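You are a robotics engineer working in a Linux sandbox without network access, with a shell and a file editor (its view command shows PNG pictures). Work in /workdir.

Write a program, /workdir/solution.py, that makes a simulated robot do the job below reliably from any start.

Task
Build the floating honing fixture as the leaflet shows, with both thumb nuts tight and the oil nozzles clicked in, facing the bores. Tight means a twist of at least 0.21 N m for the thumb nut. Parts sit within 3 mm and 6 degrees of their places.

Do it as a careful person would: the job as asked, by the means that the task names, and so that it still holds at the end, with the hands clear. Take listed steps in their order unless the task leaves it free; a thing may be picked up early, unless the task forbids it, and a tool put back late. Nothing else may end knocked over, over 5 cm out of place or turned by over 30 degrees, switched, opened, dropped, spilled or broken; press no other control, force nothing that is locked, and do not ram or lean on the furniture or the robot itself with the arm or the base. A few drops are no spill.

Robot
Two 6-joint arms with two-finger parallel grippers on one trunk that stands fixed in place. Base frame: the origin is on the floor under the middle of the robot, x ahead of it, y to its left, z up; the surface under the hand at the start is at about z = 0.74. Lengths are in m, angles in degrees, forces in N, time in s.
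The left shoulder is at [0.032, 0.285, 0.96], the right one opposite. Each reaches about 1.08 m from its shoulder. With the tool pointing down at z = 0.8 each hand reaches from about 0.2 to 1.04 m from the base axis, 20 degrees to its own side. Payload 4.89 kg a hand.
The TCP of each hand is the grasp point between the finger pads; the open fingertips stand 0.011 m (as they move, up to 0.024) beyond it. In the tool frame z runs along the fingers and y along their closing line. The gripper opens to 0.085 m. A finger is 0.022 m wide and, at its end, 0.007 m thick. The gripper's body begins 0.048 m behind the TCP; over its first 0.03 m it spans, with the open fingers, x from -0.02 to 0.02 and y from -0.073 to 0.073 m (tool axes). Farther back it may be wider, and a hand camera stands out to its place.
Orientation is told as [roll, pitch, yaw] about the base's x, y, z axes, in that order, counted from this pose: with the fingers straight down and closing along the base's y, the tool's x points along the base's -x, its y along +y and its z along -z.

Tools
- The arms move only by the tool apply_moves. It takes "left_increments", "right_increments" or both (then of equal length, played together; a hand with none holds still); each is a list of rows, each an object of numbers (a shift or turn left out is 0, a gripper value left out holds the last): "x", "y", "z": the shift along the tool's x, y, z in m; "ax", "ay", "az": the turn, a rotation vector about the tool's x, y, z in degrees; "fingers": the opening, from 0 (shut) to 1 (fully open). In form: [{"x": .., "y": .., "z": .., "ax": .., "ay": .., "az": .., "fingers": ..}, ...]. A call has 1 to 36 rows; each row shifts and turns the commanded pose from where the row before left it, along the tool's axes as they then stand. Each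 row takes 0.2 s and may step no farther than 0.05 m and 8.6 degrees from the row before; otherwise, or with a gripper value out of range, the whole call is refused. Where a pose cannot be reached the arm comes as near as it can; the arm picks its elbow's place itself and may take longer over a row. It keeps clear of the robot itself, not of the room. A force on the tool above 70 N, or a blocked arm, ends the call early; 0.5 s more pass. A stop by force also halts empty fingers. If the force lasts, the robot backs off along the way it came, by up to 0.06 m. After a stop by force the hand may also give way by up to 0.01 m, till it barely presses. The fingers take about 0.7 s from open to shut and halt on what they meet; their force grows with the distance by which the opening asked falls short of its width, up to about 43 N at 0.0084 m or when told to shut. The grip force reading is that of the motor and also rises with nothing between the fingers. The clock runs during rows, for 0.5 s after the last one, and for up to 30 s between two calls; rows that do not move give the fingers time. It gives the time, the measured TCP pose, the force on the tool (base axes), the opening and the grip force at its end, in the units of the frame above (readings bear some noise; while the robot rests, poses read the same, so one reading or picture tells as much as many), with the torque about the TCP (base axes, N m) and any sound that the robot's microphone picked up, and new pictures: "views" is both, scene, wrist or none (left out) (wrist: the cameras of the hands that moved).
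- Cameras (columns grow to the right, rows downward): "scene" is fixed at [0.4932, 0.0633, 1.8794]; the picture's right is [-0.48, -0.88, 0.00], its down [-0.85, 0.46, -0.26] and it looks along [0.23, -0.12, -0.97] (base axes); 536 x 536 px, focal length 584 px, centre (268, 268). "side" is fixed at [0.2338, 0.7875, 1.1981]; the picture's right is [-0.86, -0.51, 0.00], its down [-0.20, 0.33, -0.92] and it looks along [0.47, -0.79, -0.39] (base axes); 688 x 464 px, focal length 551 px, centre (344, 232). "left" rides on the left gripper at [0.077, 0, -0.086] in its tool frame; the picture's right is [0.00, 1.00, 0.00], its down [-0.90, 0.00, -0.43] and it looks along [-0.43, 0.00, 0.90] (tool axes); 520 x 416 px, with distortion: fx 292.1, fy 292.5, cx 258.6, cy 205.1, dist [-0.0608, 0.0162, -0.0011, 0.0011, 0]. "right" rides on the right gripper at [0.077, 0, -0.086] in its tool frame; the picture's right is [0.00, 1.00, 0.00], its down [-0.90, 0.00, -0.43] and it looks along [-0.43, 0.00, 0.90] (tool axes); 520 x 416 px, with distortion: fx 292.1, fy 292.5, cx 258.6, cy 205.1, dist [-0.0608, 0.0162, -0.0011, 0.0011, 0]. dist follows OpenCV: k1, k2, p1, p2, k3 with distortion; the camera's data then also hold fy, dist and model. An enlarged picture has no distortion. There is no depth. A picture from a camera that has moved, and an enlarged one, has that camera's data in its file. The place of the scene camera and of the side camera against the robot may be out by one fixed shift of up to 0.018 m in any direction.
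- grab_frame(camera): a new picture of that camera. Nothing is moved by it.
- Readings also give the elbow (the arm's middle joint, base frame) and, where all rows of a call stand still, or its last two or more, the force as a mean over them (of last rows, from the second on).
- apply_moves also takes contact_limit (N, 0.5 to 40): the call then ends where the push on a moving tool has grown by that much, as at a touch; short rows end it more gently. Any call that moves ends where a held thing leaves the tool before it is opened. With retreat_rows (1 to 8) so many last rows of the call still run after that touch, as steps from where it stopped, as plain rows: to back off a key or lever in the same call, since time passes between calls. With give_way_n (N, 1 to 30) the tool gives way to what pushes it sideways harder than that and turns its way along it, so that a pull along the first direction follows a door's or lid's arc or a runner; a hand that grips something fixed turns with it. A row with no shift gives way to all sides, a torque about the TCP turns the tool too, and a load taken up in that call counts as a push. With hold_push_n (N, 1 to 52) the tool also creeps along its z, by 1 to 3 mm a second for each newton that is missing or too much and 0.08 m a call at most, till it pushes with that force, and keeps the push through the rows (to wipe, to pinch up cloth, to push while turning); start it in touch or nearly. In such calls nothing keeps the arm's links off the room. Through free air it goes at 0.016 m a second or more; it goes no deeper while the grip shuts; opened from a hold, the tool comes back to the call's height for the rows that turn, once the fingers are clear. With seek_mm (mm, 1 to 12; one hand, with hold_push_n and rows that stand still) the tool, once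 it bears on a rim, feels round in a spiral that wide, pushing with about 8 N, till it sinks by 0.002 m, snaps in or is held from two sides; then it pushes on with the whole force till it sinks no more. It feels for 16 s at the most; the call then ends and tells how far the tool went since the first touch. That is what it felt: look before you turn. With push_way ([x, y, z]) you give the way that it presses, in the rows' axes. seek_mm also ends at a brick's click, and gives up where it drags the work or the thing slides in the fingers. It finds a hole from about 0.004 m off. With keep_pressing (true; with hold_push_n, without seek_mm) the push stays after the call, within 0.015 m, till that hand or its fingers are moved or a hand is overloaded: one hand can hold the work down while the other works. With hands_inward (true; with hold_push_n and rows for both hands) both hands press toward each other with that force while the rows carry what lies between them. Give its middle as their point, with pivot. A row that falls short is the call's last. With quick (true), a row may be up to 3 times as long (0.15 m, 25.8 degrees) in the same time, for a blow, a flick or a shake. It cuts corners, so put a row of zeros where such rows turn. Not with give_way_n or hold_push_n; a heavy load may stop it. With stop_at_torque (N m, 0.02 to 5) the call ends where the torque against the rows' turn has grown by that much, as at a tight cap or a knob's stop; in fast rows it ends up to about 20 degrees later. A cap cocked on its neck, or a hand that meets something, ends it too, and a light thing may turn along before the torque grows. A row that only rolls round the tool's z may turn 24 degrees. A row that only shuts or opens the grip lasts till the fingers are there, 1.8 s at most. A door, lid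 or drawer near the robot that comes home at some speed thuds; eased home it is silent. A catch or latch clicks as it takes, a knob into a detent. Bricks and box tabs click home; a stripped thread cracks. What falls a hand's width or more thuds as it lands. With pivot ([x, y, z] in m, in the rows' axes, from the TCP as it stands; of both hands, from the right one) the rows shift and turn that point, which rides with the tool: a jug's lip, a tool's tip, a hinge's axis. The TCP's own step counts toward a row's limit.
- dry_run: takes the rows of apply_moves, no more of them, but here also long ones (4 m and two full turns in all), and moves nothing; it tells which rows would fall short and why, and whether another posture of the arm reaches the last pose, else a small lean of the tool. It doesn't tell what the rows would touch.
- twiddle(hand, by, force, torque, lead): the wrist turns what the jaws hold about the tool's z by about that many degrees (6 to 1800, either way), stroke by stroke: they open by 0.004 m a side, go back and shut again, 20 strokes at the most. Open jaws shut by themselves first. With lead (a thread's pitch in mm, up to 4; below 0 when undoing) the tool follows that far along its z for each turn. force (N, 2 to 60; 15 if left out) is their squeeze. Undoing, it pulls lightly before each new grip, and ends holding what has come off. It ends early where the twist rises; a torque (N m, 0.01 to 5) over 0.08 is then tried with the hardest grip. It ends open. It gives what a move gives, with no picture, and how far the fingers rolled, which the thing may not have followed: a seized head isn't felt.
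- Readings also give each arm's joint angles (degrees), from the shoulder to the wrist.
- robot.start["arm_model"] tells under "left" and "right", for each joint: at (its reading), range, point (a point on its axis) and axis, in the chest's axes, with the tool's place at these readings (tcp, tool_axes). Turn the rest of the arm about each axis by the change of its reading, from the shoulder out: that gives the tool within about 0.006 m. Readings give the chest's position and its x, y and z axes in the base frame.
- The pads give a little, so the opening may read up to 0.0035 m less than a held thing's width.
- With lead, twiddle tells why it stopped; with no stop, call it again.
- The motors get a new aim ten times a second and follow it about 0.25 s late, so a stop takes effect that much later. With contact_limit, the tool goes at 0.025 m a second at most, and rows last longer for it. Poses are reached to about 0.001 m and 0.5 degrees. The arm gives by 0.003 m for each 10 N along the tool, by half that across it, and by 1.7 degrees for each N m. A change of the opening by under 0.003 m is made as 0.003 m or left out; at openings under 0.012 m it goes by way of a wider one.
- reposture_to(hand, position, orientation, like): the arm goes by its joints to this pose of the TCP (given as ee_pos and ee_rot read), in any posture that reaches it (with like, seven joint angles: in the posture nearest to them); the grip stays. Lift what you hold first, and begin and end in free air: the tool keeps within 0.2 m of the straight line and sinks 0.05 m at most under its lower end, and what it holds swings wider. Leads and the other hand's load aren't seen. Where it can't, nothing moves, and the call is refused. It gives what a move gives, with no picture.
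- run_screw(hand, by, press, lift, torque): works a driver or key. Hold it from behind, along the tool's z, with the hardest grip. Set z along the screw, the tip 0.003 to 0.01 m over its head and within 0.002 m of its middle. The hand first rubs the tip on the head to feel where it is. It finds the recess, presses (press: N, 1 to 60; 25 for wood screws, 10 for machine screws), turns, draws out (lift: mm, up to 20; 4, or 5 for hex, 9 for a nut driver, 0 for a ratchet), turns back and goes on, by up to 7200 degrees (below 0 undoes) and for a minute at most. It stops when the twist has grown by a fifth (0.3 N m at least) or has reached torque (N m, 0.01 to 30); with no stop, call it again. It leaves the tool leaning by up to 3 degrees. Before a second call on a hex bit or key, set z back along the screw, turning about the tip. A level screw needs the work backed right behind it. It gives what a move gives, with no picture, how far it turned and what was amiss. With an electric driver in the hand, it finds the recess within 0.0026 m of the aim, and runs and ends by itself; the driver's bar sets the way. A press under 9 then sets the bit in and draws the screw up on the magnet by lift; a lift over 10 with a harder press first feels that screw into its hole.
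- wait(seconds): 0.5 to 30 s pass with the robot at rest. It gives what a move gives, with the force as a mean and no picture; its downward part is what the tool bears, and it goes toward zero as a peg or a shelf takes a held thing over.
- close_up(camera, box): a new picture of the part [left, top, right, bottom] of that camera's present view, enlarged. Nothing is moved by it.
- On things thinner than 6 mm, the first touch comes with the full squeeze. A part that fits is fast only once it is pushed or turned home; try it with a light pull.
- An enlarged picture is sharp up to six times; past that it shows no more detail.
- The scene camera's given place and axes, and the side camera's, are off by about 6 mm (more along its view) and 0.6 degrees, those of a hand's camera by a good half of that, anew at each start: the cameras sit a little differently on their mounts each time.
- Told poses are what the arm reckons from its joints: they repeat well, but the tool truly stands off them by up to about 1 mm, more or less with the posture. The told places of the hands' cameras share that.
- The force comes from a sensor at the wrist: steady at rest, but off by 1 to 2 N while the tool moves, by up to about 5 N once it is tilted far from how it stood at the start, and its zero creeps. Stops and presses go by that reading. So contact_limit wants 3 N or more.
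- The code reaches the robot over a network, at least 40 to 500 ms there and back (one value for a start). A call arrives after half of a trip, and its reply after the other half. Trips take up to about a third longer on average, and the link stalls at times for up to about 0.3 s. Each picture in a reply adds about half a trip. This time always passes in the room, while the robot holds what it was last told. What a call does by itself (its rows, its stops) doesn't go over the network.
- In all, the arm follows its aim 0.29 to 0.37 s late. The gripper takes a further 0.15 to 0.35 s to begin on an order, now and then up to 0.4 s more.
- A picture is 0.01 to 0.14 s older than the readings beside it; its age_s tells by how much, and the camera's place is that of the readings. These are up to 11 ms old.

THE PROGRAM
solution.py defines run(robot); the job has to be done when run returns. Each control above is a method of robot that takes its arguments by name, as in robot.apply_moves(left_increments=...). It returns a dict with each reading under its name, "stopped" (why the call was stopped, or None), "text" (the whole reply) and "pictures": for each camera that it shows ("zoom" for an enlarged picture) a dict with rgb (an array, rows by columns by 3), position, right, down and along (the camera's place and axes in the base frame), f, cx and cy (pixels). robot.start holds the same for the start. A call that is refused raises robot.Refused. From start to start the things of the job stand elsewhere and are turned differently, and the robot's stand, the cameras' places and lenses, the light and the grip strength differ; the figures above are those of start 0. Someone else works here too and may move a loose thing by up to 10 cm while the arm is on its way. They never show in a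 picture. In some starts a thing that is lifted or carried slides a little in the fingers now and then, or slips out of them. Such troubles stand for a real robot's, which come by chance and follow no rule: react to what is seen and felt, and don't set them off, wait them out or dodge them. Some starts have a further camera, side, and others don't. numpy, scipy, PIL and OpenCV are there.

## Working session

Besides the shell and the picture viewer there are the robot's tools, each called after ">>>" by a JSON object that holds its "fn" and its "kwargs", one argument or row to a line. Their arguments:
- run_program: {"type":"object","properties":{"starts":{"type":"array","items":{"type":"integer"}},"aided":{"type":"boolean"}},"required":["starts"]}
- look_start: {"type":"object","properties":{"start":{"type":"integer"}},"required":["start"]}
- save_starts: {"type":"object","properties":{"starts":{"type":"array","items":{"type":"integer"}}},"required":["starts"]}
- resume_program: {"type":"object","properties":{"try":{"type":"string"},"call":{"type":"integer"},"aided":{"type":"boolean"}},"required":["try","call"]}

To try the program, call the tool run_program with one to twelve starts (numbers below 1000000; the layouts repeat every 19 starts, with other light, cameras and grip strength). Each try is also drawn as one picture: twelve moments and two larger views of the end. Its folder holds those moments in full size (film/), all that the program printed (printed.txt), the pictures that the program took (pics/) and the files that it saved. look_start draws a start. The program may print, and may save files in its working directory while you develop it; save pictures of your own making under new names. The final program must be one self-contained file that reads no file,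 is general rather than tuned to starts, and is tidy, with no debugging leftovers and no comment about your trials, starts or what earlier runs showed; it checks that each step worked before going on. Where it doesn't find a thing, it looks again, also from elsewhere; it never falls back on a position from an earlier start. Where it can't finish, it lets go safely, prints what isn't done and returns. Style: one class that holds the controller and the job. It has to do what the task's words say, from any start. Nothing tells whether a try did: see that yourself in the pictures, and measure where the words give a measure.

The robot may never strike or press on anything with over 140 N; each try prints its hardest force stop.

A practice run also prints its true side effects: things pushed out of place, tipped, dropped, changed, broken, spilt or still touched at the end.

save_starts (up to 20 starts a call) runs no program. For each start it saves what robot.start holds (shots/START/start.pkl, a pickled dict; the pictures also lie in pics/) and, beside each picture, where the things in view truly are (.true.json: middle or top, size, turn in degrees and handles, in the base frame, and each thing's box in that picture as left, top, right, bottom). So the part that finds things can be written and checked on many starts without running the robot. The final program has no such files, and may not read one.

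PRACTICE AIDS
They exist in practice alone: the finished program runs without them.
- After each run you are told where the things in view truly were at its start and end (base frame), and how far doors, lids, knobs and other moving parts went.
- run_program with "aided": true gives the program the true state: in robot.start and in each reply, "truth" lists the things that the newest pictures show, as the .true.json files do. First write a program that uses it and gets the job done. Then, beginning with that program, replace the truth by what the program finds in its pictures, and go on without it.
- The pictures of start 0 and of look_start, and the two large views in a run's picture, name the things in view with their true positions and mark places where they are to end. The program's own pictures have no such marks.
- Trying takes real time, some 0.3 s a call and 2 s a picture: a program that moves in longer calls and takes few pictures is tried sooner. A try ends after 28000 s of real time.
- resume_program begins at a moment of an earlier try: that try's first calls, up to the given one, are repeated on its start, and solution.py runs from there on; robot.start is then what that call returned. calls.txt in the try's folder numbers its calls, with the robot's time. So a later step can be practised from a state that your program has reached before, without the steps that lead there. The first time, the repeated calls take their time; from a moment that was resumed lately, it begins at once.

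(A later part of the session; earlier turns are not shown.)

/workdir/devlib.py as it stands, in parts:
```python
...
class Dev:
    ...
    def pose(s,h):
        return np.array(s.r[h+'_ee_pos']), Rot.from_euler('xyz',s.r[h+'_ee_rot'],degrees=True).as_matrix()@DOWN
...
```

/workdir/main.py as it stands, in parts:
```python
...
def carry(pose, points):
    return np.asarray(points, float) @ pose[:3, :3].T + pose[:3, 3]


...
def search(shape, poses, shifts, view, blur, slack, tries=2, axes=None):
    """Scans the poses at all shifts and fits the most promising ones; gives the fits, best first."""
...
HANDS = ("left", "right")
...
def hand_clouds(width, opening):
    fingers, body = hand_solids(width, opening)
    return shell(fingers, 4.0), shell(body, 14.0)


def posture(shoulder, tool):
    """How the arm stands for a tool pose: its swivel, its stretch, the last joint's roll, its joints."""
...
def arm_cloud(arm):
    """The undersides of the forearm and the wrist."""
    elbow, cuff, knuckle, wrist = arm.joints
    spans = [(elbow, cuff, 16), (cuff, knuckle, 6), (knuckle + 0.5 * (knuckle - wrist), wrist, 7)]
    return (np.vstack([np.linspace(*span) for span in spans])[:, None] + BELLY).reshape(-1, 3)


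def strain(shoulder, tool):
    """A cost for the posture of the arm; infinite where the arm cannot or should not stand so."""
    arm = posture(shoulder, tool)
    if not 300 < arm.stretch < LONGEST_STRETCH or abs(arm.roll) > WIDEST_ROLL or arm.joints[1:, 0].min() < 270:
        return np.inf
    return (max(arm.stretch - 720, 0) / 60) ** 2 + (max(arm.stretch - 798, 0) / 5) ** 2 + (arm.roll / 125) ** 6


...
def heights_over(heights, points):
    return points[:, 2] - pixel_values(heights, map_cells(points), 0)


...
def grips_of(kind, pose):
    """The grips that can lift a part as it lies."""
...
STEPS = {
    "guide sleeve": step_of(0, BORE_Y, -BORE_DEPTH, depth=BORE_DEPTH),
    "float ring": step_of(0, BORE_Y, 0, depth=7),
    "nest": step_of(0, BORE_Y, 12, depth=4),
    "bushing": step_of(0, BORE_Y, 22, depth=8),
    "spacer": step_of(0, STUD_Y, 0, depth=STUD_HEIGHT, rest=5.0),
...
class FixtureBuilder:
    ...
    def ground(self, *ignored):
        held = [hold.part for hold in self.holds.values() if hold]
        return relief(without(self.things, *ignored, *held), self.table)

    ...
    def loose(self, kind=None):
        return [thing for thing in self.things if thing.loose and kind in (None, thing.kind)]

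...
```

```bash
cd /workdir && for s in 19 23; do echo "== $s"; awk '/INJECT bushing/{f=1} f' runs/041_start$s/log.txt | grep -v "CHECKPOINT\| plate \|  ~" | sed 's/  */ /g' | cut -c1-150 | head -34; done
```

```text
== 19
[285 540s] INJECT bushing [-0.8 1.1 19. ] [-1.8 0.4 5.2] [(array([ 0., -38., 32.]), 0), (array([103., -67., -10.]), 0)]
[285 540s] !!! dropped on purpose: bushing
[297 549s] survey [('bushing', 947, 277, 768, 0.3)] lack {}
[300 567s] NEST right 37.0 0.605339399487093 [0.91, 0.9, 0.9, 0.9, 0.35] sup=0.92 col=0.98 sig=0.95 mer=0.91
[303 570s] NEST right -37.0 0.055242277715933596 [0.48, 0.48, 0.48, 0.27, 0.26] sup=0.61 col=0.70 sig=0.95 mer=0.48
[307 577s] inspect right bushing [ 912.7 -115.4 740.4] tilt0.0 yaw-0.0 moved [ 0.1 -0.2 -0.1] sup=0.83 col=0.98 sig=1.00 mer=0.82
[307 577s] GRASP right bushing (0, 9.8, 0, 0) cost 2.5 open 58.0
[311 585s] closed 43.9 of 44.0 F [0.1, 0.1, 0.8] 56.4
[318 594s] INJECT bushing [ 0.3 2.2 27.7] [2.9 2.4 4.3] [(array([ 0., -38., 32.]), 0), (array([ -3., -32., 52.]), 0)]
[318 594s] !!! dropped on purpose: bushing
[336 645s] survey [('bushing', 938, -277, 764, 0.6)] lack {}
[342 672s] NEST right 37.0 0.572920732551097 [0.89, 0.89, 0.89, 0.89, 0.34] sup=0.90 col=0.99 sig=0.95 mer=0.89
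[345 676s] NEST right -37.0 inf [0.32, 0.32, 0.31, 0.23, 0.23] sup=0.43 col=0.61 sig=0.95 mer=0.32
[361 702s] NEST right -37.0 inf [0.32, 0.32, 0.32, 0.22, 0.22] sup=0.45 col=0.60 sig=0.95 mer=0.32
[361 702s] plan 15.2 left bushing ('turn', 50, 0) None False
[366 716s] inspect left bushing [946.8 267.5 764.9] tilt71.7 yaw180.0 moved [0. 0. 0.] sup=0.05 col=0.87 sig=0.90 mer=0.05
[366 716s] !!! the bushing is not where it was seen
[385 789s] survey [('bushing', 936, -267, 771, 0.7), ('bushing', 1011, 637, 766, 0.7)] lack {}
[390 807s] NEST right 37.0 0.6202162862349496 [0.9, 0.9, 0.89, 0.89, 0.36] sup=0.91 col=0.99 sig=0.95 mer=0.90
[394 811s] NEST right -37.0 inf [0.33, 0.33, 0.33, 0.24, 0.24] sup=0.44 col=0.64 sig=0.95 mer=0.33
[410 837s] NEST right -37.0 inf [0.32, 0.32, 0.32, 0.25, 0.23] sup=0.44 col=0.61 sig=0.95 mer=0.32
[410 837s] plan 15.7 left bushing (40, 3, 0, 0) None False
[415 853s] inspect left bushing [1011.2 630. 758.6] tilt42.5 yaw-179.8 moved [0. 0. 0.] sup=0.04 col=0.00 sig=1.00 mer=0.01
[415 853s] !!! the bushing is not where it was seen
[436 935s] survey [('bushing', 937, -291, 768, 0.6), ('bushing', 1015, 376, 764, 0.6)] lack {}
[441 952s] NEST right 37.0 0.3883715449826468 [0.9, 0.9, 0.89, 0.89, 0.36] sup=0.90 col=0.98 sig=0.95 mer=0.90
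[444 955s] NEST right -37.0 inf [0.32, 0.32, 0.32, 0.24, 0.22] sup=0.44 col=0.61 sig=0.95 mer=0.32
[460 980s] NEST right -37.0 inf [0.32, 0.32, 0.32, 0.23, 0.23] sup=0.44 col=0.61 sig=0.95 mer=0.32
[460 980s] plan 27.8 right bushing (0, 0, 0) None False
[464 986s] inspect right bushing [ 928.5 -291.4 762.1] tilt55.2 yaw93.4 moved [0. 0. 0.] sup=0.18 col=0.95 sig=0.76 mer=0.18
[464 986s] !!! the bushing is not where it was seen
[485 1065s] survey [('bushing', 979, 640, 763, 0.7)] lack {}
[490 1082s] NEST right 37.0 0.8269847190523478 [0.9, 0.9, 0.9, 0.9, 0.35] sup=0.91 col=0.99 sig=0.95 mer=0.90
[493 1085s] NEST right -37.0 inf [0.32, 0.32, 0.32, 0.24, 0.23] sup=0.44 col=0.61 sig=0.95 mer=0.32
== 23
[323 601s] INJECT bushing [ 2.6 4.5 15.7] [ 4.1 -3. 2.7] [(array([-1., 37., 32.]), 0), (array([ 1., -33., 38.]), 19)]
[323 601s] !!! dropped on purpose: bushing
[335 610s] survey [] lack {'bushing': 1}
[338 630s] NEST left 37.0 0.8209957656932829 [0.78, 0.78, 0.78, 0.78, 0.36] sup=0.50 col=0.73 sig=0.95 mer=0.41
[341 633s] NEST left -37.0 inf [0.43, 0.43, 0.43, 0.25, 0.25] sup=0.51 col=0.78 sig=0.95 mer=0.43
[355 658s] NEST left -37.0 inf [0.42, 0.42, 0.42, 0.27, 0.25] sup=0.50 col=0.79 sig=0.95 mer=0.42
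[357 664s] inspect left bridge [866.6 349.6 739.7] tilt0.0 yaw176.7 moved [-0.7 1.8 -8. ] sup=0.85 col=0.99 sig=0.95 mer=0.84
[367 734s] plan 17.9 right bushing (40, 3, 0, 0) None False
[372 763s] inspect right bushing [ 923.1 -120. 752.3] tilt31.7 yaw80.1 moved [0. 0. 0.] sup=0.04 col=0.20 sig=0.98 mer=0.02
[372 763s] !!! the bushing is not where it was seen
[393 860s] survey [('bushing', 930, -105, 760, 0.9)] lack {}
[396 881s] NEST left 37.0 0.8727247901466626 [0.8, 0.8, 0.8, 0.8, 0.34] sup=0.51 col=0.76 sig=0.95 mer=0.42
[399 885s] NEST left -37.0 inf [0.42, 0.42, 0.42, 0.25, 0.25] sup=0.49 col=0.79 sig=0.95 mer=0.42
[413 909s] NEST left -37.0 inf [0.4, 0.4, 0.26, 0.26, 0.24] sup=0.47 col=0.79 sig=0.95 mer=0.40
[413 909s] plan 17.7 right bushing (50, 3, 0, 0) None False
[418 925s] inspect right bushing [ 973. -125.6 811.6] tilt81.1 yaw-90.1 moved [ 47.4 -20.8 60.1] sup=0.67 col=0.96 sig=0.45 mer=0.65
[418 925s] plan 13.9 right bushing ('turn', 50, 0) None False
[422 935s] inspect right bushing [ 973. -125.6 811.6] tilt81.1 yaw-90.1 moved [0. 0. 0.] sup=0.10 col=0.36 sig=0.96 mer=0.05
[422 935s] !!! the bushing is not where it was seen
[443 1027s] survey [('bushing', 1008, 199, 761, 0.9)] lack {}
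[446 1047s] NEST left 37.0 0.8720738253277887 [0.8, 0.8, 0.8, 0.8, 0.34] sup=0.51 col=0.73 sig=0.95 mer=0.42
[449 1051s] NEST left -37.0 inf [0.42, 0.42, 0.26, 0.26, 0.25] sup=0.49 col=0.79 sig=0.95 mer=0.42
[465 1078s] NEST left -37.0 inf [0.41, 0.41, 0.41, 0.25, 0.24] sup=0.48 col=0.78 sig=0.95 mer=0.41
[465 1078s] plan 500.0 left bushing 0 None False
[468 1083s] inspect left bushing [1037.8 210.3 757.4] tilt49.6 yaw69.8 moved [34.7 11.1 4.7] sup=0.75 col=0.88 sig=0.33 mer=0.69
[468 1083s] !!! no bushing can be gripped
[479 1094s] survey [('bridge', 866, 348, 753, 1.0)] lack {'bushing': 1}
[482 1114s] NEST left 37.0 0.8710829919514254 [0.8, 0.8, 0.8, 0.8, 0.36] sup=0.51 col=0.75 sig=0.95 mer=0.42
[485 1118s] NEST left -37.0 inf [0.41, 0.41, 0.4, 0.25, 0.24] sup=0.49 col=0.76 sig=0.95 mer=0.41
[499 1142s] NEST left -37.0 inf [0.41, 0.41, 0.41, 0.25, 0.23] sup=0.49 col=0.78 sig=0.95 mer=0.41
[501 1148s] inspect left bridge [866.7 349.3 739.7] tilt0.0 yaw176.7 moved [-0.7 1.4 -7.5] sup=0.84 col=0.99 sig=0.95 mer=0.84
[511 1214s] plan 17.9 right bushing (40, 3, 0, 0) None False
[516 1242s] inspect right bushing [ 921.8 -134.5 752.8] tilt31.9 yaw80.5 moved [0. 0. 0.] sup=0.03 col=0.16 sig=0.98 mer=0.01
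[516 1242s] !!! the bushing is not where it was seen
```

```bash
cd /workdir && cat src/3_vision.py | sed -n 1,402p
```

```text
# ---------------------------------------------------------------------------------------------
# Pictures
# ---------------------------------------------------------------------------------------------


def told_pose(picture):
    pose = frame(1000 * np.asarray(picture["position"]))
    axes = np.column_stack([picture["right"], picture["down"], picture["along"]])
    pose[:3, :3] = Rotation.from_matrix(axes).as_matrix()
    return pose


def mosaic(tiles):
    """One picture from equally enlarged parts of a camera's view."""
    centre = np.max([(tile["cx"], tile["cy"]) for tile in tiles], axis=0)
    corners = np.rint([centre - (tile["cx"], tile["cy"]) for tile in tiles]).astype(int)
    height, width = tiles[0]["rgb"].shape[:2]
    rgb = np.zeros((corners[:, 1].max() + height, corners[:, 0].max() + width, 3), np.uint8)
    for tile, (left, top) in zip(tiles, corners):
        rgb[top:top + height, left:left + width] = tile["rgb"]
    return dict(tiles[0], rgb=rgb, cx=centre[0], cy=centre[1])


def chroma_of(rgb):
    """Log ratios red to green and green to blue: they change little with shade and exposure."""
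    logs = np.log(cv2.GaussianBlur(rgb.astype(np.float32), (0, 0), 0.8) + 4)
    return np.dstack([logs[..., 0] - logs[..., 1], logs[..., 1] - logs[..., 2]])


def wood_chroma(rgb):
    """The commonest warm chroma in a picture that shows much of the bench."""
    values = chroma_of(rgb)[rgb.max(2) < 250]
    values = values[values[:, 1] > np.percentile(values[:, 1], 90) - 0.1]
    return np.median(values, axis=0)


def colours_of(rgb, wood):
    """Colour flags for each pixel; glare may be either metal."""
    red, yellow = np.moveaxis(chroma_of(rgb) - wood, 2, 0)
    tests = [(red < -0.33) & (yellow < -0.36),
             (red > 0.3) & (red > 0.85 * yellow),
             (yellow > 0.14) | (yellow - red > 0.19),
             red + yellow < -0.24,
             (abs(red) < 0.12) & (abs(yellow) < 0.16)]
    flags, green = np.select(tests, [BLUE, ORANGE, BRASS, GREY, WOOD], OTHER), rgb[..., 1]
    glare = green > np.clip(1.35 * np.median(np.append(green[flags == WOOD], 255)), 205, 238)
    return (flags | (BRASS | GREY) * glare).astype(np.uint8)


def has_colour(view, points, colours):
    return pixel_values(view.colours, project(view, points), OTHER) & colours > 0


def colour_match(view, points, colours):
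    """Like has_colour, but brass that shines in the colour of the wood counts for something."""
    seen = pixel_values(view.colours, project(view, points), OTHER)
    return np.maximum(seen & colours > 0, 0.4 * ((seen == WOOD) & (colours == BRASS)))


def view_of(picture, pose, wood, blockers=()):
    """A distortion-free picture, made ready for measuring. blockers are solids that hide things;
    noise is the slope of tone that the camera's grain alone makes at each pixel."""
    logs = np.log(cv2.GaussianBlur(picture["rgb"].astype(np.float32), (0, 0), 0.6) + 12)
    tone = logs @ np.array([[0.33, 1.6, 0], [0.34, -1.6, 1.2], [0.33, 0, -1.2]], np.float32)
    level = np.exp(cv2.GaussianBlur(tone[..., 0], (0, 0), 2))
    noise = np.median(norm(tone[::4, 2:] - tone[::4, :-2]) / 2 * level[::4, 1:-1]) / level
    return Record(pose=pose, f=picture["f"], centre=np.array([picture["cx"], picture["cy"]]) - 0.5,
                  tone=tone, noise=noise, colours=colours_of(picture["rgb"], wood), blockers=list(blockers),
                  claimed=np.zeros(logs.shape[:2], np.uint8), grains={})


def project(view, points):
    local = carry(inverse(view.pose), points)
    return view.centre + view.f * local[..., :2] / np.maximum(local[..., 2:], 1.0)


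def in_picture(view, pixels, margin=1):
    height, width = view.colours.shape
    return ((pixels >= margin) & (pixels < (width - 1 - margin, height - 1 - margin))).all(-1)


def pixel_values(image, pixels, fill):
    """The image's values at the nearest pixels, and fill outside it."""
    column, row = np.moveaxis(np.rint(pixels).astype(int), -1, 0)
    inside = (column >= 0) & (row >= 0) & (column < image.shape[1]) & (row < image.shape[0])
    values = image[row * inside, column * inside]
    values[~inside] = fill
    return values


def pixel_size(view, point):
    return max(carry(inverse(view.pose), point)[2], 1.0) / view.f


def unhidden(points, eye, solids):
    """Which of the points are seen from the eye, past the solids."""
    ways, lengths = unit(eye - points), np.minimum(norm(eye - points) - 25, 400)
    gone, seen = np.full(len(points), 1.0), np.ones(len(points), bool)
    for _ in range(24):
        open_rays = np.flatnonzero(seen & (gone < lengths))
        if not len(open_rays):
            break
        gaps = distance(solids, points[open_rays] + gone[open_rays, None] * ways[open_rays])
        seen[open_rays] = gaps > -0.6
        gone[open_rays] += np.maximum(gaps, 0) + 1.2
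    return seen


def facing_edges(shape, pose, eye):
    """Points and tangents, in the base frame, of the edges and outlines that face the eye."""
    eye = carry(inverse(pose), eye)
    sight = unit(eye - shape.edges[:, :3])
    facing = np.maximum((sight * shape.edges[:, 6:9]).sum(1), (sight * shape.edges[:, 9:]).sum(1)) > 0.05
    edges = [shape.edges[facing]]
    for start, end, first, last in shape.rods:
        axis = unit(np.subtract(end, start))
        across = eye - start - np.dot(eye - start, axis) * axis
        if norm(across) > 1.3 * max(first, last):
            cosine = max(first, last) / norm(across)
            for side in (-1, 1):
                out = cosine * unit(across) + side * np.sqrt(1 - cosine ** 2) * np.cross(axis, unit(across))
                edges.append(line(start + first * out, end + last * out, out, out, 1.5))
    edges = np.vstack(edges)
    return carry(pose, edges[:, :3]), edges[:, 3:6] @ pose[:3, :3].T


def facing_skin(shape, pose, eye):
    """Skin points that show their own colour, and not the mirrored table, with these colours."""
    points, normals = carry(pose, shape.skin[:, :3]), shape.skin[:, 3:6] @ pose[:3, :3].T
    sight = unit(eye - points)
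    cosine = (sight * normals).sum(1)
    shown = (cosine > 0.3) & (2 * cosine * normals[:, 2] - sight[:, 2] > -0.2)
    return points[shown], shape.skin[shown, 6].astype(np.uint8)


def picture_normals(view, points, tangents):
    ways = unit(project(view, points + 0.1 * tangents) - project(view, points))
    return np.column_stack([-ways[:, 1], ways[:, 0]])


def grain_of(view, pixels):
    """Edge directions, as doubled angles, of the picture shrunk by about that many pixels."""
    level = max(0, round(2 * np.log2(pixels)))
    if level not in view.grains:
        scale = 2 ** (-level / 2)
        small = cv2.resize(view.tone, None, fx=scale, fy=scale, interpolation=cv2.INTER_AREA)
        du, dv = (cv2.Sobel(small, cv2.CV_32F, *order, scale=1 / 8) for order in ((1, 0), (0, 1)))
        uu, uv, vv = (du * du).sum(2), (du * dv).sum(2), (dv * dv).sum(2)
        fresh = 1 - cv2.resize(view.claimed.astype(np.float32), small.shape[1::-1], interpolation=cv2.INTER_AREA)
        doubled = np.dstack([uu - vv, 2 * uv]) * (fresh / (uu + vv + 0.08 ** 2))[..., None]
        view.grains[level] = cv2.GaussianBlur(doubled, (0, 0), 0.6), scale
    return view.grains[level]


def scan(shape, pose, shifts, view, blur):
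    """How well the shape matches the picture at each shift of the pose, to within about blur."""
    eye = view.pose[:3, 3]
    centred = shifted(pose, shifts.mean(0))
    shifts = (shifts - shifts.mean(0))[:, None]
    points, tangents = (part[::1 + len(part) // 200] for part in facing_edges(shape, centred, eye))
    skin, colours = (part[::1 + len(part) // 100] for part in facing_skin(shape, centred, eye))
    if not len(points) or not len(skin):
        return np.zeros(len(shifts))
    nu, nv = picture_normals(view, points, tangents).T
    grain, scale = grain_of(view, blur / pixel_size(view, centred[:3, 3]))
    seen = pixel_values(grain, (project(view, points + shifts) + 0.5) * scale - 0.5, 0)
    lined_up = (seen[..., 0] * (nu * nu - nv * nv) + seen[..., 1] * 2 * nu * nv).mean(1)
    coloured = colour_match(view, skin + shifts, colours).mean(1)
    return np.maximum(lined_up, 0) * (0.15 + 0.85 * coloured)


def visible_edges(shape, pose, view):
    """Points and tangents, in the shape's frame, of the edges that the view can show."""
    points, tangents = facing_edges(shape, pose, view.pose[:3, 3])
    pixels = project(view, points)
    keep = in_picture(view, pixels, 3) & (pixel_values(view.claimed, pixels, 0) == 0)
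    keep[keep] = unhidden(points[keep], view.pose[:3, 3], placed(shape.solids, pose) + view.blockers)
    return carry(inverse(pose), points[keep]), tangents[keep] @ pose[:3, :3]


def edge_offsets(view, points, tangents, width, faint=0.06):
    """For each model point: its picture normal, the pixels along it to the edges within about
    width pixels, and how much to trust that. An edge whose slope is just faint counts half."""
    normals = picture_normals(view, points, tangents)
    step = max(0.5, width / 3)
    ticks = spread(2.5 * width + 3 * step, step)
    pixels = project(view, points)
    taps = (pixels[:, None] + ticks[:, None] * normals[:, None]).astype(np.float32)
    sideways = (normals[:, None, ::-1] * (1, -1)).astype(np.float32)
    tone = sum(cv2.remap(view.tone, taps + k * sideways, None, cv2.INTER_LINEAR, borderMode=cv2.BORDER_REPLICATE)
               for k in (-1.5, 0, 1.5)) / 3
    slope = norm(tone[:, 2:] - tone[:, :-2]) / min(2 * step, 2.5)
    before, peak, after = slope[:, :-2], slope[:, 1:-1], slope[:, 2:]
    is_peak = (peak > before) & (peak >= after)
    places = ticks[2:-2] + step * is_peak * (after - before) / np.maximum(4 * peak - 2 * before - 2 * after, 1e-6)
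    power = np.maximum(peak ** 2 - (1.5 * pixel_values(view.noise, pixels, 0)[:, None]) ** 2, 0)
    weights = is_peak * power / (power + faint ** 2) * np.exp(-0.5 * (places / width) ** 2)
    total = weights.sum(1)
    return normals, (weights * places).sum(1) / (total + 1e-9), total / (total + 0.25)


def fit(shape, pose, views, slack, blur=1.5, axes=None, mount_slack=None):
    """Moves the pose till the shape's edges lie on those in the views.

    slack tells how far it may be off, along and about the axes (its own if left out). With
    mount_slack, one common error of the views' cameras is fitted as well, and taken out of them.
    """
    axes = (pose if axes is None else axes)[:3, :3]
    stiffness = 1 / np.concatenate([slack, mount_slack or [1e-4] * 6]) ** 2
    start, pivot, cameras = pose, carry(pose, shape.middle), [view.pose for view in views]
    finest = [max(0.9 * pixel_size(view, pivot), 0.15) for view in views]
    change = np.zeros(12)
    for stage, width in enumerate(np.geomspace(blur, min(*finest, blur), 6)):
        if stage % 3 == 0:
            models = [visible_edges(shape, pose, view) for view in views]
        for _ in range(3):
            matrix, pull = np.diag(stiffness), -stiffness * change
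            for view, (points, tangents), fine in zip(views, models, finest):
                if len(points):
                    points, tangents = carry(pose, points), tangents @ pose[:3, :3].T
                    pixels = max(width, fine) / pixel_size(view, pivot)
                    normals, offsets, trust = edge_offsets(view, points, tangents, pixels)
                    local = carry(inverse(view.pose), points)
                    depth = local[:, 2:]
                    sight = np.hstack([normals, -(normals * local[:, :2]).sum(1)[:, None] / depth]) * view.f / depth
                    push = sight @ view.pose[:3, :3].T @ axes
                    arm = (points - carry(pose, shape.middle)) @ axes
                    rates = np.hstack([push, np.radians(np.cross(arm, push)),
                                       -sight, -np.radians(np.cross(local, sight))])
                    weighted = rates.T * trust / (2 * pixels) ** 2
                    matrix += weighted @ rates
                    pull += 1.4 * weighted @ offsets
            change += np.linalg.solve(matrix, pull)
            pose = shifted(turned_about(start, axes @ change[3:6], pivot), axes @ change[:3])
            if mount_slack:
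                for view, camera in zip(views, cameras):
                    view.pose = camera @ frame(change[6:9], change[9:])
    return Record(pose=pose, mount=frame(change[6:9], change[9:]), **judge(shape, pose, views))


def judge(shape, pose, views):
    """The shares of the visible edges and skin that the views bear out, and of the edges in sight."""
    trusts, matches, facing = [[0.0]], [[False]], 1
    for view in views:
        eye = view.pose[:3, 3]
        points, tangents = visible_edges(shape, pose, view)
        facing += len(facing_edges(shape, pose, eye)[0])
        if len(points):
            width = max(0.7, 0.2 / pixel_size(view, pose[:3, 3]))
            trusts.append(edge_offsets(view, carry(pose, points), tangents @ pose[:3, :3].T, width)[2])
        skin, colours = facing_skin(shape, pose, eye)
        keep = in_picture(view, project(view, skin)) & unhidden(skin, eye, placed(shape.solids, pose) + view.blockers)
        matches.append(colour_match(view, skin[keep], colours[keep]))
    trusts = np.concatenate(trusts)
    support, colour = np.mean(trusts) / 0.8, np.mean(np.concatenate(matches))
    return dict(support=support, colour=colour, sight=len(trusts) / facing, merit=support * (0.3 + 0.7 * colour))


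def search(shape, poses, shifts, view, blur, slack, tries=2, axes=None):
    """Scans the poses at all shifts and fits the most promising ones; gives the fits, best first."""
    if not len(shifts):
        return []
    scores = np.zeros((len(poses), len(shifts)))
    cell = max(60, 0.2 * norm(view.pose[:3, 3] - shifts.mean(0) - poses[0][:3, 3]))
    cells = np.unique((shifts - shifts.min(0)) // cell, axis=0, return_inverse=True)[1]
    for index in range(cells.max() + 1):
        scores[:, cells == index] = [scan(shape, pose, shifts[cells == index], view, blur) for pose in poses]
    fits, least = [], 0.35 * scores.max()
    while len(fits) < tries and scores.max() > least:
        which, where = np.unravel_index(scores.argmax(), scores.shape)
        fits.append(fit(shape, shifted(poses[which], shifts[where]), [view], slack, blur, axes))
        alike = [norm(turn_of(inverse(poses[which]) @ pose)) < 20 for pose in poses]
        scores[np.ix_(alike, norm(shifts - shifts[where]) < 4 * blur)] = 0
    return sorted(fits, key=lambda result: -result.merit)


def spots_of(view, colour, area, lift, radius, least):
    """The points of the area over which, at that lift, the colour has at least that share."""
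    if not len(area):
        return area
    size = 1 + 2 * int(radius / pixel_size(view, area.mean(0)))
    shares = cv2.blur((view.colours & colour > 0).astype(np.float32), (size, size))
    return area[pixel_values(shares, project(view, area + lift * Z), 0) > least]


def blank(view, cloud, shape):
    """Wipes a shape's colours from the view where its cloud lies, so that they are not found twice."""
    pixels = project(view, cloud)
    column, row = np.rint(pixels[in_picture(view, pixels)]).astype(int).T
    mask = np.zeros_like(view.colours)
    mask[row, column] = np.bitwise_or.reduce(shape.skin[:, 6].astype(np.uint8))
    size = 1 + 2 * int(1.5 / pixel_size(view, cloud.mean(0)))
    view.colours &= ~cv2.dilate(mask, np.ones((size, size)))


def claim(view, shapes_and_poses, margin):
    """Marks the edges of known things in the view, so that they bear out nothing else."""
    claimed = view.claimed.copy()
    for shape, pose in shapes_and_poses:
        points, tangents = visible_edges(shape, pose, view)
        ends = [project(view, carry(pose, points + side * 2 * tangents)) for side in (-1, 1)]
        thickness = int(np.clip(2 * margin / pixel_size(view, pose[:3, 3]), 2, 60))
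        cv2.polylines(claimed, list(np.rint(np.stack(ends, 1)).astype(np.int32)), False, 1, thickness)
    view.claimed, view.grains = claimed, {}


def turn_to_marks(shape, pose, view):
    """Turns a round part about its axis till its tabs, marks or slots match."""
    width = max(0.8, 0.3 / pixel_size(view, pose[:3, 3]))
    on_top = carry(inverse(pose), view.pose[:3, 3])[2] > 0
    marks = Record(edges=np.vstack([mark for mark in shape.marks if (mark[0, 2] > 0) == on_top]), rods=())

    def score(turned):
        points, tangents = facing_edges(marks, turned, view.pose[:3, 3])
        radial = abs((unit(np.cross(pose[:3, 2], points - pose[:3, 3])) * tangents).sum(1)) < 0.7
        if not radial.any():
            return 0.0
        trust = edge_offsets(view, points, tangents, width, faint=0.3)[2]
        return np.mean(trust[radial]) * np.mean(trust)

    return max((pose @ spin(Z, angle) for angle in np.arange(0, 180, 1.5)), key=score)


def turn_to_spout(pose, view):
    """Turns a nozzle about its axis till its spout matches: finely where it is seen from beyond
    its head, and else only if the spout is clearly elsewhere."""
    def spouts_at(angles):
        spouts = np.array([carry(spin(Z, angle), SHAPES["nozzle"].spout) for angle in angles])
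        return spouts, has_colour(view, carry(pose, spouts), ORANGE)

    eye = carry(inverse(pose), view.pose[:3, 3])
    angles = spread(40, 0.5)
    shares = spouts_at(angles)[1].mean(1)
    if eye[2] > 92 + 2 * abs(eye[1]) and shares.max() > 0.45:
        return pose @ spin(Z, np.median(angles[shares >= 0.85 * shares.max()]))
    angles = np.arange(0, 360, 15)
    spouts, orange = spouts_at(angles)
    telling = norm(np.cross(spouts - 83 * Z, unit(eye - 83 * Z))) > 10
    telling[telling] = unhidden(carry(pose, spouts[telling]), view.pose[:3, 3], view.blockers)
    scores = (telling * (2 * orange - 1)).mean(1) + 0.01 * spouts.mean(1) @ pose[2, :3]
    return pose if scores[0] > scores.max() - 0.6 else pose @ spin(Z, angles[scores.argmax()])


def laid(shape, pose):
    """The pose moved so that the shape is over the origin and rests on z = 0."""
    return shifted(pose, -carry(pose, shape.middle) * (1, 1, 0) - carry(pose, shape.cloud)[:, 2].min() * Z)


def resting_poses(kind, manner):
    """The ways in which a part is on a flat top: "standing" as it is laid out, "lying" on any of
    its sides, or "leaning" on something."""
    shape = SHAPES[kind]
    if kind == "nozzle":
        pitches, step = ((-35, -15, 15, 35), 9) if manner == "leaning" else ((0,), 6)
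        return [frame(8 * Z, yaw * Z) @ spin(X, pitch) @ side @ frame(-83 * Z)
                for side, pitch, yaw in product(NOZZLE_SIDES, pitches, range(0, 360, step))]
    if kind == "bridge":
        leans = [(8, 0), (16, 0), (0, 25), (0, 55), (14, 45), (14, -45)] if manner == "leaning" else [(0, 0)]
        poses = [spin(Z, yaw) @ spin(X, pitch) @ spin(Y, roll)
                 for pitch, roll in leans for yaw in range(0, 360 if pitch or roll else 180, 4)]
    else:
        tilts = {"standing": (0,), "lying": (0, 90, 180), "leaning": (17, 34, 51, 70, 110, 135, 160)}[manner]
        poses = [spin(Z, yaw) @ spin(X, tilt) for tilt in tilts if tilt <= 90 or kind in ONE_WAY_UP
                 for yaw in np.linspace(0, 360, 1 + int(25 * np.sin(np.radians(tilt))), endpoint=False)]
    return [laid(shape, pose) for pose in poses]


def find_parts(kind, view, area, manner):
    """Fits of all that looks like a part of this kind on the area, a set of points 2 mm apart."""
    shape, poses = unmarked(SHAPES[kind]), resting_poses(kind, manner)
    if kind == "bridge" or manner == "leaning":
        area = area[((area[:, :2] - area[0, :2]) % 4 == 0).all(1)]
    if kind == "bridge":
        return search(shape, poses, spots_of(view, BLUE, area, 12, 45, 0.3), view, 5.0, [8, 8, 12, 12, 15, 5], 3)
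    if kind == "nozzle":
        fits = search(shape, poses, spots_of(view, ORANGE, area, 8, 5, 0.7), view, 3.0, [5, 5, 5, 6, 6, 12], 6)
        in_holes = [frame(-6 * Z, yaw * Z) for yaw in range(0, 360, 12)]
        spots = spots_of(view, ORANGE, area[area[:, 2] > area[:, 2].min() + 9], 80, 5, 0.7)
        return fits + search(shape, in_holes, spots, view, 3.0, [4, 4, 3, 2, 2, 8])
    spots = spots_of(view, shape.colour, area, shape.height / 2, shape.radius, 0.15 if manner == "standing" else 0.06)
    blur, slack = (3.0, [4, 4, 3, 9, 9, 4]) if manner == "leaning" else (2.0, [3, 3, 2, 4, 4, 4])
    return search(shape, poses, spots, view, blur, slack, 6)


def find_again(kind, view, pose):
    """Fits of a part that is somewhere near a pose, however it may lie."""
    shape = unmarked(SHAPES[kind])
    anchor = 83 * Z if kind == "nozzle" else shape.middle
    poses = resting_poses(kind, "lying") + resting_poses(kind, "leaning")
    poses = [shifted(each, carry(pose, anchor) - carry(each, anchor)) for each in poses]
    shifts = grid(spread(28, 3.5), spread(28, 3.5), (-24, -12, 0, 12, 24, 36))
    if kind in ("nozzle", "bridge"):
        shifts = shifts[has_colour(view, carry(pose, anchor) + shifts, shape.colour)]
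    fits = search(shape, poses, shifts, view, 3.5, [4, 4, 8, 10, 10, 10], 8, np.eye(4))
    return [fit(shape, found.pose, [view], [2, 2, 4, 5, 5, 5], 1.5, np.eye(4)) for found in fits[:4]]


def find_plate(view, table):
    area = grid(range(480, 1100, 5), range(-450, 451, 5), (table + PLATE_HEIGHT,))
    return search(SHAPES["plate"], [spin(Z, yaw) for yaw in spread(60, 4)], spots_of(view, GREY, area, 0, 50, 0.6),
                  view, 5.0, [8, 8, 15, 0.5, 0.5, 4], 3)
```

```bash
cd /workdir && f(){ echo "== $1"; awk "/INJECT $2/{f=1} f" runs/041_start$1/log.txt | grep -v "CHECKPOINT\| plate \|  ~\|NEST" | sed 's/  */ /g; s/array//g; s/sup=.*mer/mer/' | cut -c1-130 | head -$3; }; f 26 bushing 30; f 22 nest 22; f 20 spacer 14; f 25 nozzle 14
```

```text
== 26
[274 521s] INJECT bushing [-4.2 -0.1 23.8] [ 0.6 -2.1 0.2] [(([ 99., 20., -10.]), 0), (([-2., 37., 37.]), 17)]
[274 521s] !!! dropped on purpose: bushing
[286 529s] survey [] lack {'bushing': 1}
[313 588s] inspect left bridge [923.9 403. 753.4] tilt13.2 yaw103.4 moved [ 5.4 2.5 -12.2] mer=0.91
[313 588s] GRASP left bridge (0, 0, 0) cost 0.8 open 62
[317 597s] closed 48.1 of 48.0 F [0.3, -0.3, 0.7] 44.9
[323 610s] ASIDE bridge [589.6 180. 739.9] tilt0.0 yaw103.1
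[338 651s] survey [('bushing', 1089, -436, 762, 0.7)] lack {}
[340 667s] inspect left bushing [911.5 121.3 739.9] tilt0.0 yaw-0.0 moved [ 1.8 -1. -0.2] mer=0.71
[340 667s] GRASP left bushing (0, 9.8, 0, 0) cost 2.0 open 58.0
[344 676s] closed 43.6 of 44.0 F [-0.2, -0.1, 0.5] 44.3
[349 682s] hold bushing shift [ 1. 0.4 -1.5] [-0.1 -0.1 0. ] mer=0.89
[354 689s] feel bushing 10.0 F [0.0, 0.1, 2.9]
[356 690s] hold bushing shift [ 1.1 0.2 -11.7] [ 0.1 0.3 -0.1] mer=0.90
[357 690s] !!! the bushing cannot be put in as it is held
[363 705s] ASIDE bushing [669.8 80.3 739.9] tilt0.0 yaw0.4
[384 786s] survey [('bushing', 707, -173, 764, 0.2)] lack {}
[411 849s] inspect left bushing [670.2 80.1 739.9] tilt0.0 yaw0.0 moved [ 0.4 -0.3 0. ] mer=0.82
[411 849s] GRASP left bushing (0, 9.8, 0, 0) cost 0.3 open 58.0
[416 860s] closed 43.6 of 44.0 F [-0.1, 0.3, 0.8] 44.0
[421 866s] hold bushing shift [ 0.4 0.4 -1.4] [-0. -0.1 -0. ] mer=0.90
[426 873s] feel bushing 10.0 F [0.4, -0.2, 1.5]
[428 874s] hold bushing shift [ 1.7 -0.2 -11.8] [-0.3 0.6 0.3] mer=0.91
[429 874s] !!! the bushing cannot be put in as it is held
[435 889s] ASIDE bushing [670.2 80.3 739.9] tilt0.0 yaw-0.6
[460 996s] survey [('bushing', 939, -125, 763, 0.6)] lack {}
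[490 1062s] inspect left bushing [670.5 80.2 739.9] tilt0.0 yaw-0.0 moved [ 0.2 -0.1 0. ] mer=0.84
[490 1062s] GRASP left bushing (0, 9.8, 0, 0) cost 0.3 open 58.0
[494 1071s] closed 43.6 of 44.0 F [-0.1, 0.4, 0.3] 44.9
[499 1077s] hold bushing shift [ 0.7 0.8 -1. ] [-0.1 -0.1 0. ] mer=0.91
== 22
[240 400s] INJECT nest [-1.1 2.1 25. ] [-2.2 2.7 1.2] [(([-5., 37., 20.]), 0), (([291., 272., -12.]), 0)]
[240 400s] !!! dropped on purpose: nest
[252 407s] survey [] lack {'nest': 1}
[252 407s] plan 16.7 left bridge (30, np.float64(32.0), 180, -5) None False
[255 436s] inspect left bridge [954.3 41.1 740.8] tilt0.0 yaw178.3 moved [ 0.9 0.8 -3.9] mer=0.83
[255 436s] plan 18.7 left nest (50, 3, 150, 0) None False
[258 444s] inspect left nest [1102.3 371.8 740.8] tilt0.0 yaw148.7 moved [-2.1 0.5 -0.2] mer=0.85
[258 444s] plan 17.9 left nest (50, 3, 0, 0) None False
[258 444s] GRASP left nest (50, 3, 0, 0) cost 10.9 open 68.0
[262 452s] closed 54.0 of 54.0 F [0.2, -0.1, 1.4] 54.5
[270 469s] ASIDE nest [649.8 120.4 740.8] tilt0.0 yaw88.4
[272 473s] inspect left nest [649.8 119.9 740.8] tilt0.0 yaw-91.6 moved [ 0. -0.5 0. ] mer=0.87
[272 473s] GRASP left nest (0, 3, 135, 0) cost 0.0 open 68.0
[276 481s] closed 54.0 of 54.0 F [-0.7, -0.1, 0.5] 54.1
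[280 487s] hold nest shift [-1.1 -0.7 -0.6] [-0.2 0.4 0.1] mer=0.78
[284 492s] !!! the left hand did not get through: out of reach
[291 503s] ASIDE nest [650.3 119.9 740.8] tilt0.0 yaw179.8
[304 536s] survey [('nest', 1015, 110, 772, -0.7)] lack {}
[306 561s] inspect left nest [649.6 119.9 740.8] tilt0.0 yaw179.7 moved [-0.7 -0.1 0. ] mer=0.88
[306 561s] GRASP left nest (0, 3, 135, 0) cost 0.0 open 68.0
[310 569s] closed 54.0 of 54.0 F [0.0, 0.2, 0.4] 54.0
[312 572s] !!! the nest has slipped out of the left hand
== 20
[547 945s] INJECT spacer [ 0.7 2.4 84.3] [-1. -3.3 1.7] [(([ 196., -107., 1.]), 0), (([ 23., -77., 10.]), 90)]
[547 945s] !!! dropped on purpose: spacer
[559 953s] survey [('spacer', 833, -127, 770, -0.0)] lack {}
[559 953s] plan 500.0 right spacer 0 None False
[562 970s] inspect right spacer [ 812.8 -133.4 770.5] tilt90.0 yaw107.6 moved [-0.2 0.6 0.3] mer=0.85
[562 970s] !!! no spacer can be gripped
[573 978s] survey [] lack {}
[573 978s] plan 500.0 right spacer 0 None False
[575 994s] inspect right spacer [ 812.7 -133.6 770.4] tilt90.0 yaw107.6 moved [-0.2 0.4 0.4] mer=0.87
[575 994s] !!! no spacer can be gripped
[586 1002s] survey [] lack {'spacer': 1}
[596 1038s] inspect left bridge [649.8 119.3 740.5] tilt0.0 yaw17.2 moved [ 1. 2.4 -6.1] mer=0.82
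[596 1038s] plan 10.7 right spacer (-20, 30, 0, 0) None True
[600 1052s] inspect right spacer [1006.6 -157.6 740.5] tilt0.0 yaw-0.0 moved [ 0.1 0.2 -0. ] mer=0.72
== 25
[636 1731s] INJECT nozzle [-1.1 -2.7 39.3] [-1.8 7.1 -1. ] [(([118., -27., -14.]), 89), (([38., 37., 37.]), 1)]
[636 1731s] !!! dropped on purpose: nozzle
[649 1742s] survey [('nozzle', 969, 28, 750, 0.0)] lack {}
[653 1755s] plan 500.0 left nozzle 0 None False
[657 1763s] inspect left nozzle [954.2 -17.3 746.1] tilt89.1 yaw-20.1 moved [ 0.7 -2. -2.7] mer=0.79
[657 1763s] !!! no nozzle can be gripped
[668 1773s] survey [] lack {}
[672 1785s] plan 500.0 left nozzle 0 None False
[676 1793s] inspect left nozzle [954.3 -17.1 746.1] tilt89.1 yaw-20.1 moved [ 0.6 -1.8 -2.5] mer=0.78
[676 1793s] !!! no nozzle can be gripped
[687 1803s] survey [] lack {}
[691 1816s] plan 500.0 left nozzle 0 None False
[695 1824s] inspect left nozzle [953.9 -17.3 746.1] tilt89.1 yaw-20.2 moved [ 0.1 -1.8 -1.8] mer=0.80
[695 1824s] !!! no nozzle can be gripped
```

```bash
cd /workdir && python3 - <<'E'
import glob,re,numpy as np,collections
rows=[];n=0
for f in sorted(glob.glob('runs/0[23]*/log.txt')):
    L=open(f).read()
    m=re.search(r'plate \[\s*([-\d.]+)\s+([-\d.]+)',L)
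    if not m or 'INJECT' in L: continue
    n+=1; p=np.array([float(m[1]),float(m[2])]); ls=L.split('\n')
    for i,l in enumerate(ls):
        k=re.search(r'!!! the (.*) has slipped',l)
        if k:
            for j in range(i-1,max(i-3,0),-1):
                q=re.search(r'\} \[([-\d.]+), ([-\d.]+), ([-\d.]+)\].*left the tool',ls[j])
                if q:
                    t=1000*np.array([float(q[a]) for a in (1,2,3)]); rows.append((k[1],*(t[:2]-p).round(),round(t[2]-760))); break
            else: rows.append((k[1],np.nan,np.nan,np.nan))
print(n,'runs',len(rows),'slips',collections.Counter(r[0] for r in rows))
on=[r for r in rows if -60<r[1]<85 and abs(r[2])<135]
print(len(on),'over plate',sum(np.isnan(r[1]) for r in rows),'unknown'); print([(r[0],int(r[1]),int(r[2]),r[3]) for r in on])
E
```

```text
82 runs 65 slips Counter({'nozzle': 16, 'guide sleeve': 14, 'nest': 9, 'bushing': 8, 'spacer': 8, 'bridge': 5, 'thumb nut': 3, 'float ring': 2})
14 over plate 0 unknown
[('bushing', -15, -87, 122), ('guide sleeve', -29, 38, 61), ('guide sleeve', -18, 69, 124), ('guide sleeve', 1, -38, 90), ('guide sleeve', -49, 18, 64), ('bridge', 4, 21, 112), ('thumb nut', 4, -118, 119), ('guide sleeve', 1, 38, 64), ('spacer', -46, -134, 110), ('spacer', 2, -94, 141), ('spacer', -46, -134, 110), ('nest', -7, 37, 67), ('guide sleeve', 1, -31, 97), ('guide sleeve', 1, -36, 52)]
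```

```bash
cd /workdir && sed -n '/^def spread/,/^$/p;/^def apart/,/^$/p' src/1_geometry.py; ls runs/041_start25/ck*.pkl | tail -3; ls runs/041_start20/ck5*.pkl; cat > off.py <<'E'
import pickle,sys,numpy as np
exec(open('/workdir/main.py').read())
np.set_printoptions(precision=1,suppress=True,linewidth=200)
def load(p):
    import types
    class U(pickle.Unpickler):
        def find_class(s,m,n):
            return globals()[n] if n=='Record' else super().find_class(m,n)
    j=FixtureBuilder.__new__(FixtureBuilder); vars(j).update(U(open(p,'rb')).load())
    for t in j.things:
        if hasattr(t,'place'): t.place=[q for q in STEPS[t.kind].places if np.allclose(q,t.place)][0]
    return j
E
python3 - <<'E'
exec(open('/workdir/off.py').read())
j=load('/workdir/runs/041_start25/ck668.pkl')
for t in j.things:
    if t.kind in('leaflet','plate','nozzle','holder','rest'): print(t.kind,t.pose[:3,3],t.pose[:3,2],t.loose)
p=j.loose('nozzle')[0]
import collections
for h in HANDS:
    c=collections.Counter(); g=j.ground(p); sh=j.shoulders[h]
    for gr in grips_of('nozzle',p.pose):
        tool=p.pose@gr.pose
        if strain(sh,tool)==np.inf: c['reach']+=1; continue
        f,b=(carry(tool,x) for x in hand_clouds(gr.width,gr.width+5))
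        a=heights_over(g.tight,f).min(); bb=heights_over(g.wide,b).min(); r=heights_over(g.wide,arm_cloud(posture(sh,tool))).min()
        c[(a>0.3,bb>4,r>8)]+=1
        if a>.3 and bb>-15: print(h,gr.key,round(a,1),round(bb,1),round(r,1),b[heights_over(g.wide,b).argmin()])
    print(h,c)
E
```

```text
def apart(pose, other):
    """How far two poses are apart, a degree counting as two millimetres."""
    cosine = np.clip(((pose[:3, :3] * other[:3, :3]).sum() - 1) / 2, -1, 1)
    return max(norm(pose[:3, 3] - other[:3, 3]), 2 * np.degrees(np.arccos(cosine)))

def spread(reach, step):
    """Evenly spaced values from -reach to reach, zero among them."""
    count = int(reach / step)
    return np.arange(-count, count + 1) * float(step)

runs/041_start25/ck788.pkl
runs/041_start25/ck808.pkl
runs/041_start25/ck95.pkl
runs/041_start20/ck506.pkl
runs/041_start20/ck534.pkl
runs/041_start20/ck559.pkl
runs/041_start20/ck573.pkl
runs/041_start20/ck586.pkl
plate [861.3  50.2 759.3] [0. 0. 1.] False
leaflet [1084.8   54.2  741.4] [ 0. -0.  1.] False
rest [1006.9  311.4  739.7] [-0. -0.  1.] False
holder [1012.3 -200.6  739.5] [-0. -0.  1.] False
nozzle [911.3  87.2 749.3] [0. 0. 1.] False
nozzle [953.6 -15.3 748.6] [0.3 0.9 0. ] True
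left Counter({'reach': 488})
right ('stem', -20, 22, 0, -6) 4.2 -13.4 105.9 [871.   -5.7 800.9]
right ('stem', -20, 30, 0, -6) 4.5 -13.1 106.1 [873.7   1.8 801.2]
right ('stem', 20, 22, 180, 6) 4.2 -13.4 105.9 [871.   -5.7 800.9]
right ('stem', 20, 30, 180, 6) 4.5 -13.1 106.1 [873.7   1.8 801.2]
right ('stem', 30, 30, 180, 0) 4.5 -14.4 144.4 [872.4 -19.4 819.9]
right ('stem', 30, 38, 180, 0) 4.8 -13.5 144.2 [879.2  -0.5 800.8]
right ('stem', 40, 30, 180, -10) 4.7 -10.6 125.1 [880.4 -33.4 823.7]
right ('stem', 40, 46, 180, -6) 5.2 -12.6 116.0 [884.4  -1.4 801.7]
right Counter({'reach': 408, (np.True_, np.False_, np.True_): 73, (np.False_, np.False_, np.True_): 7})
```

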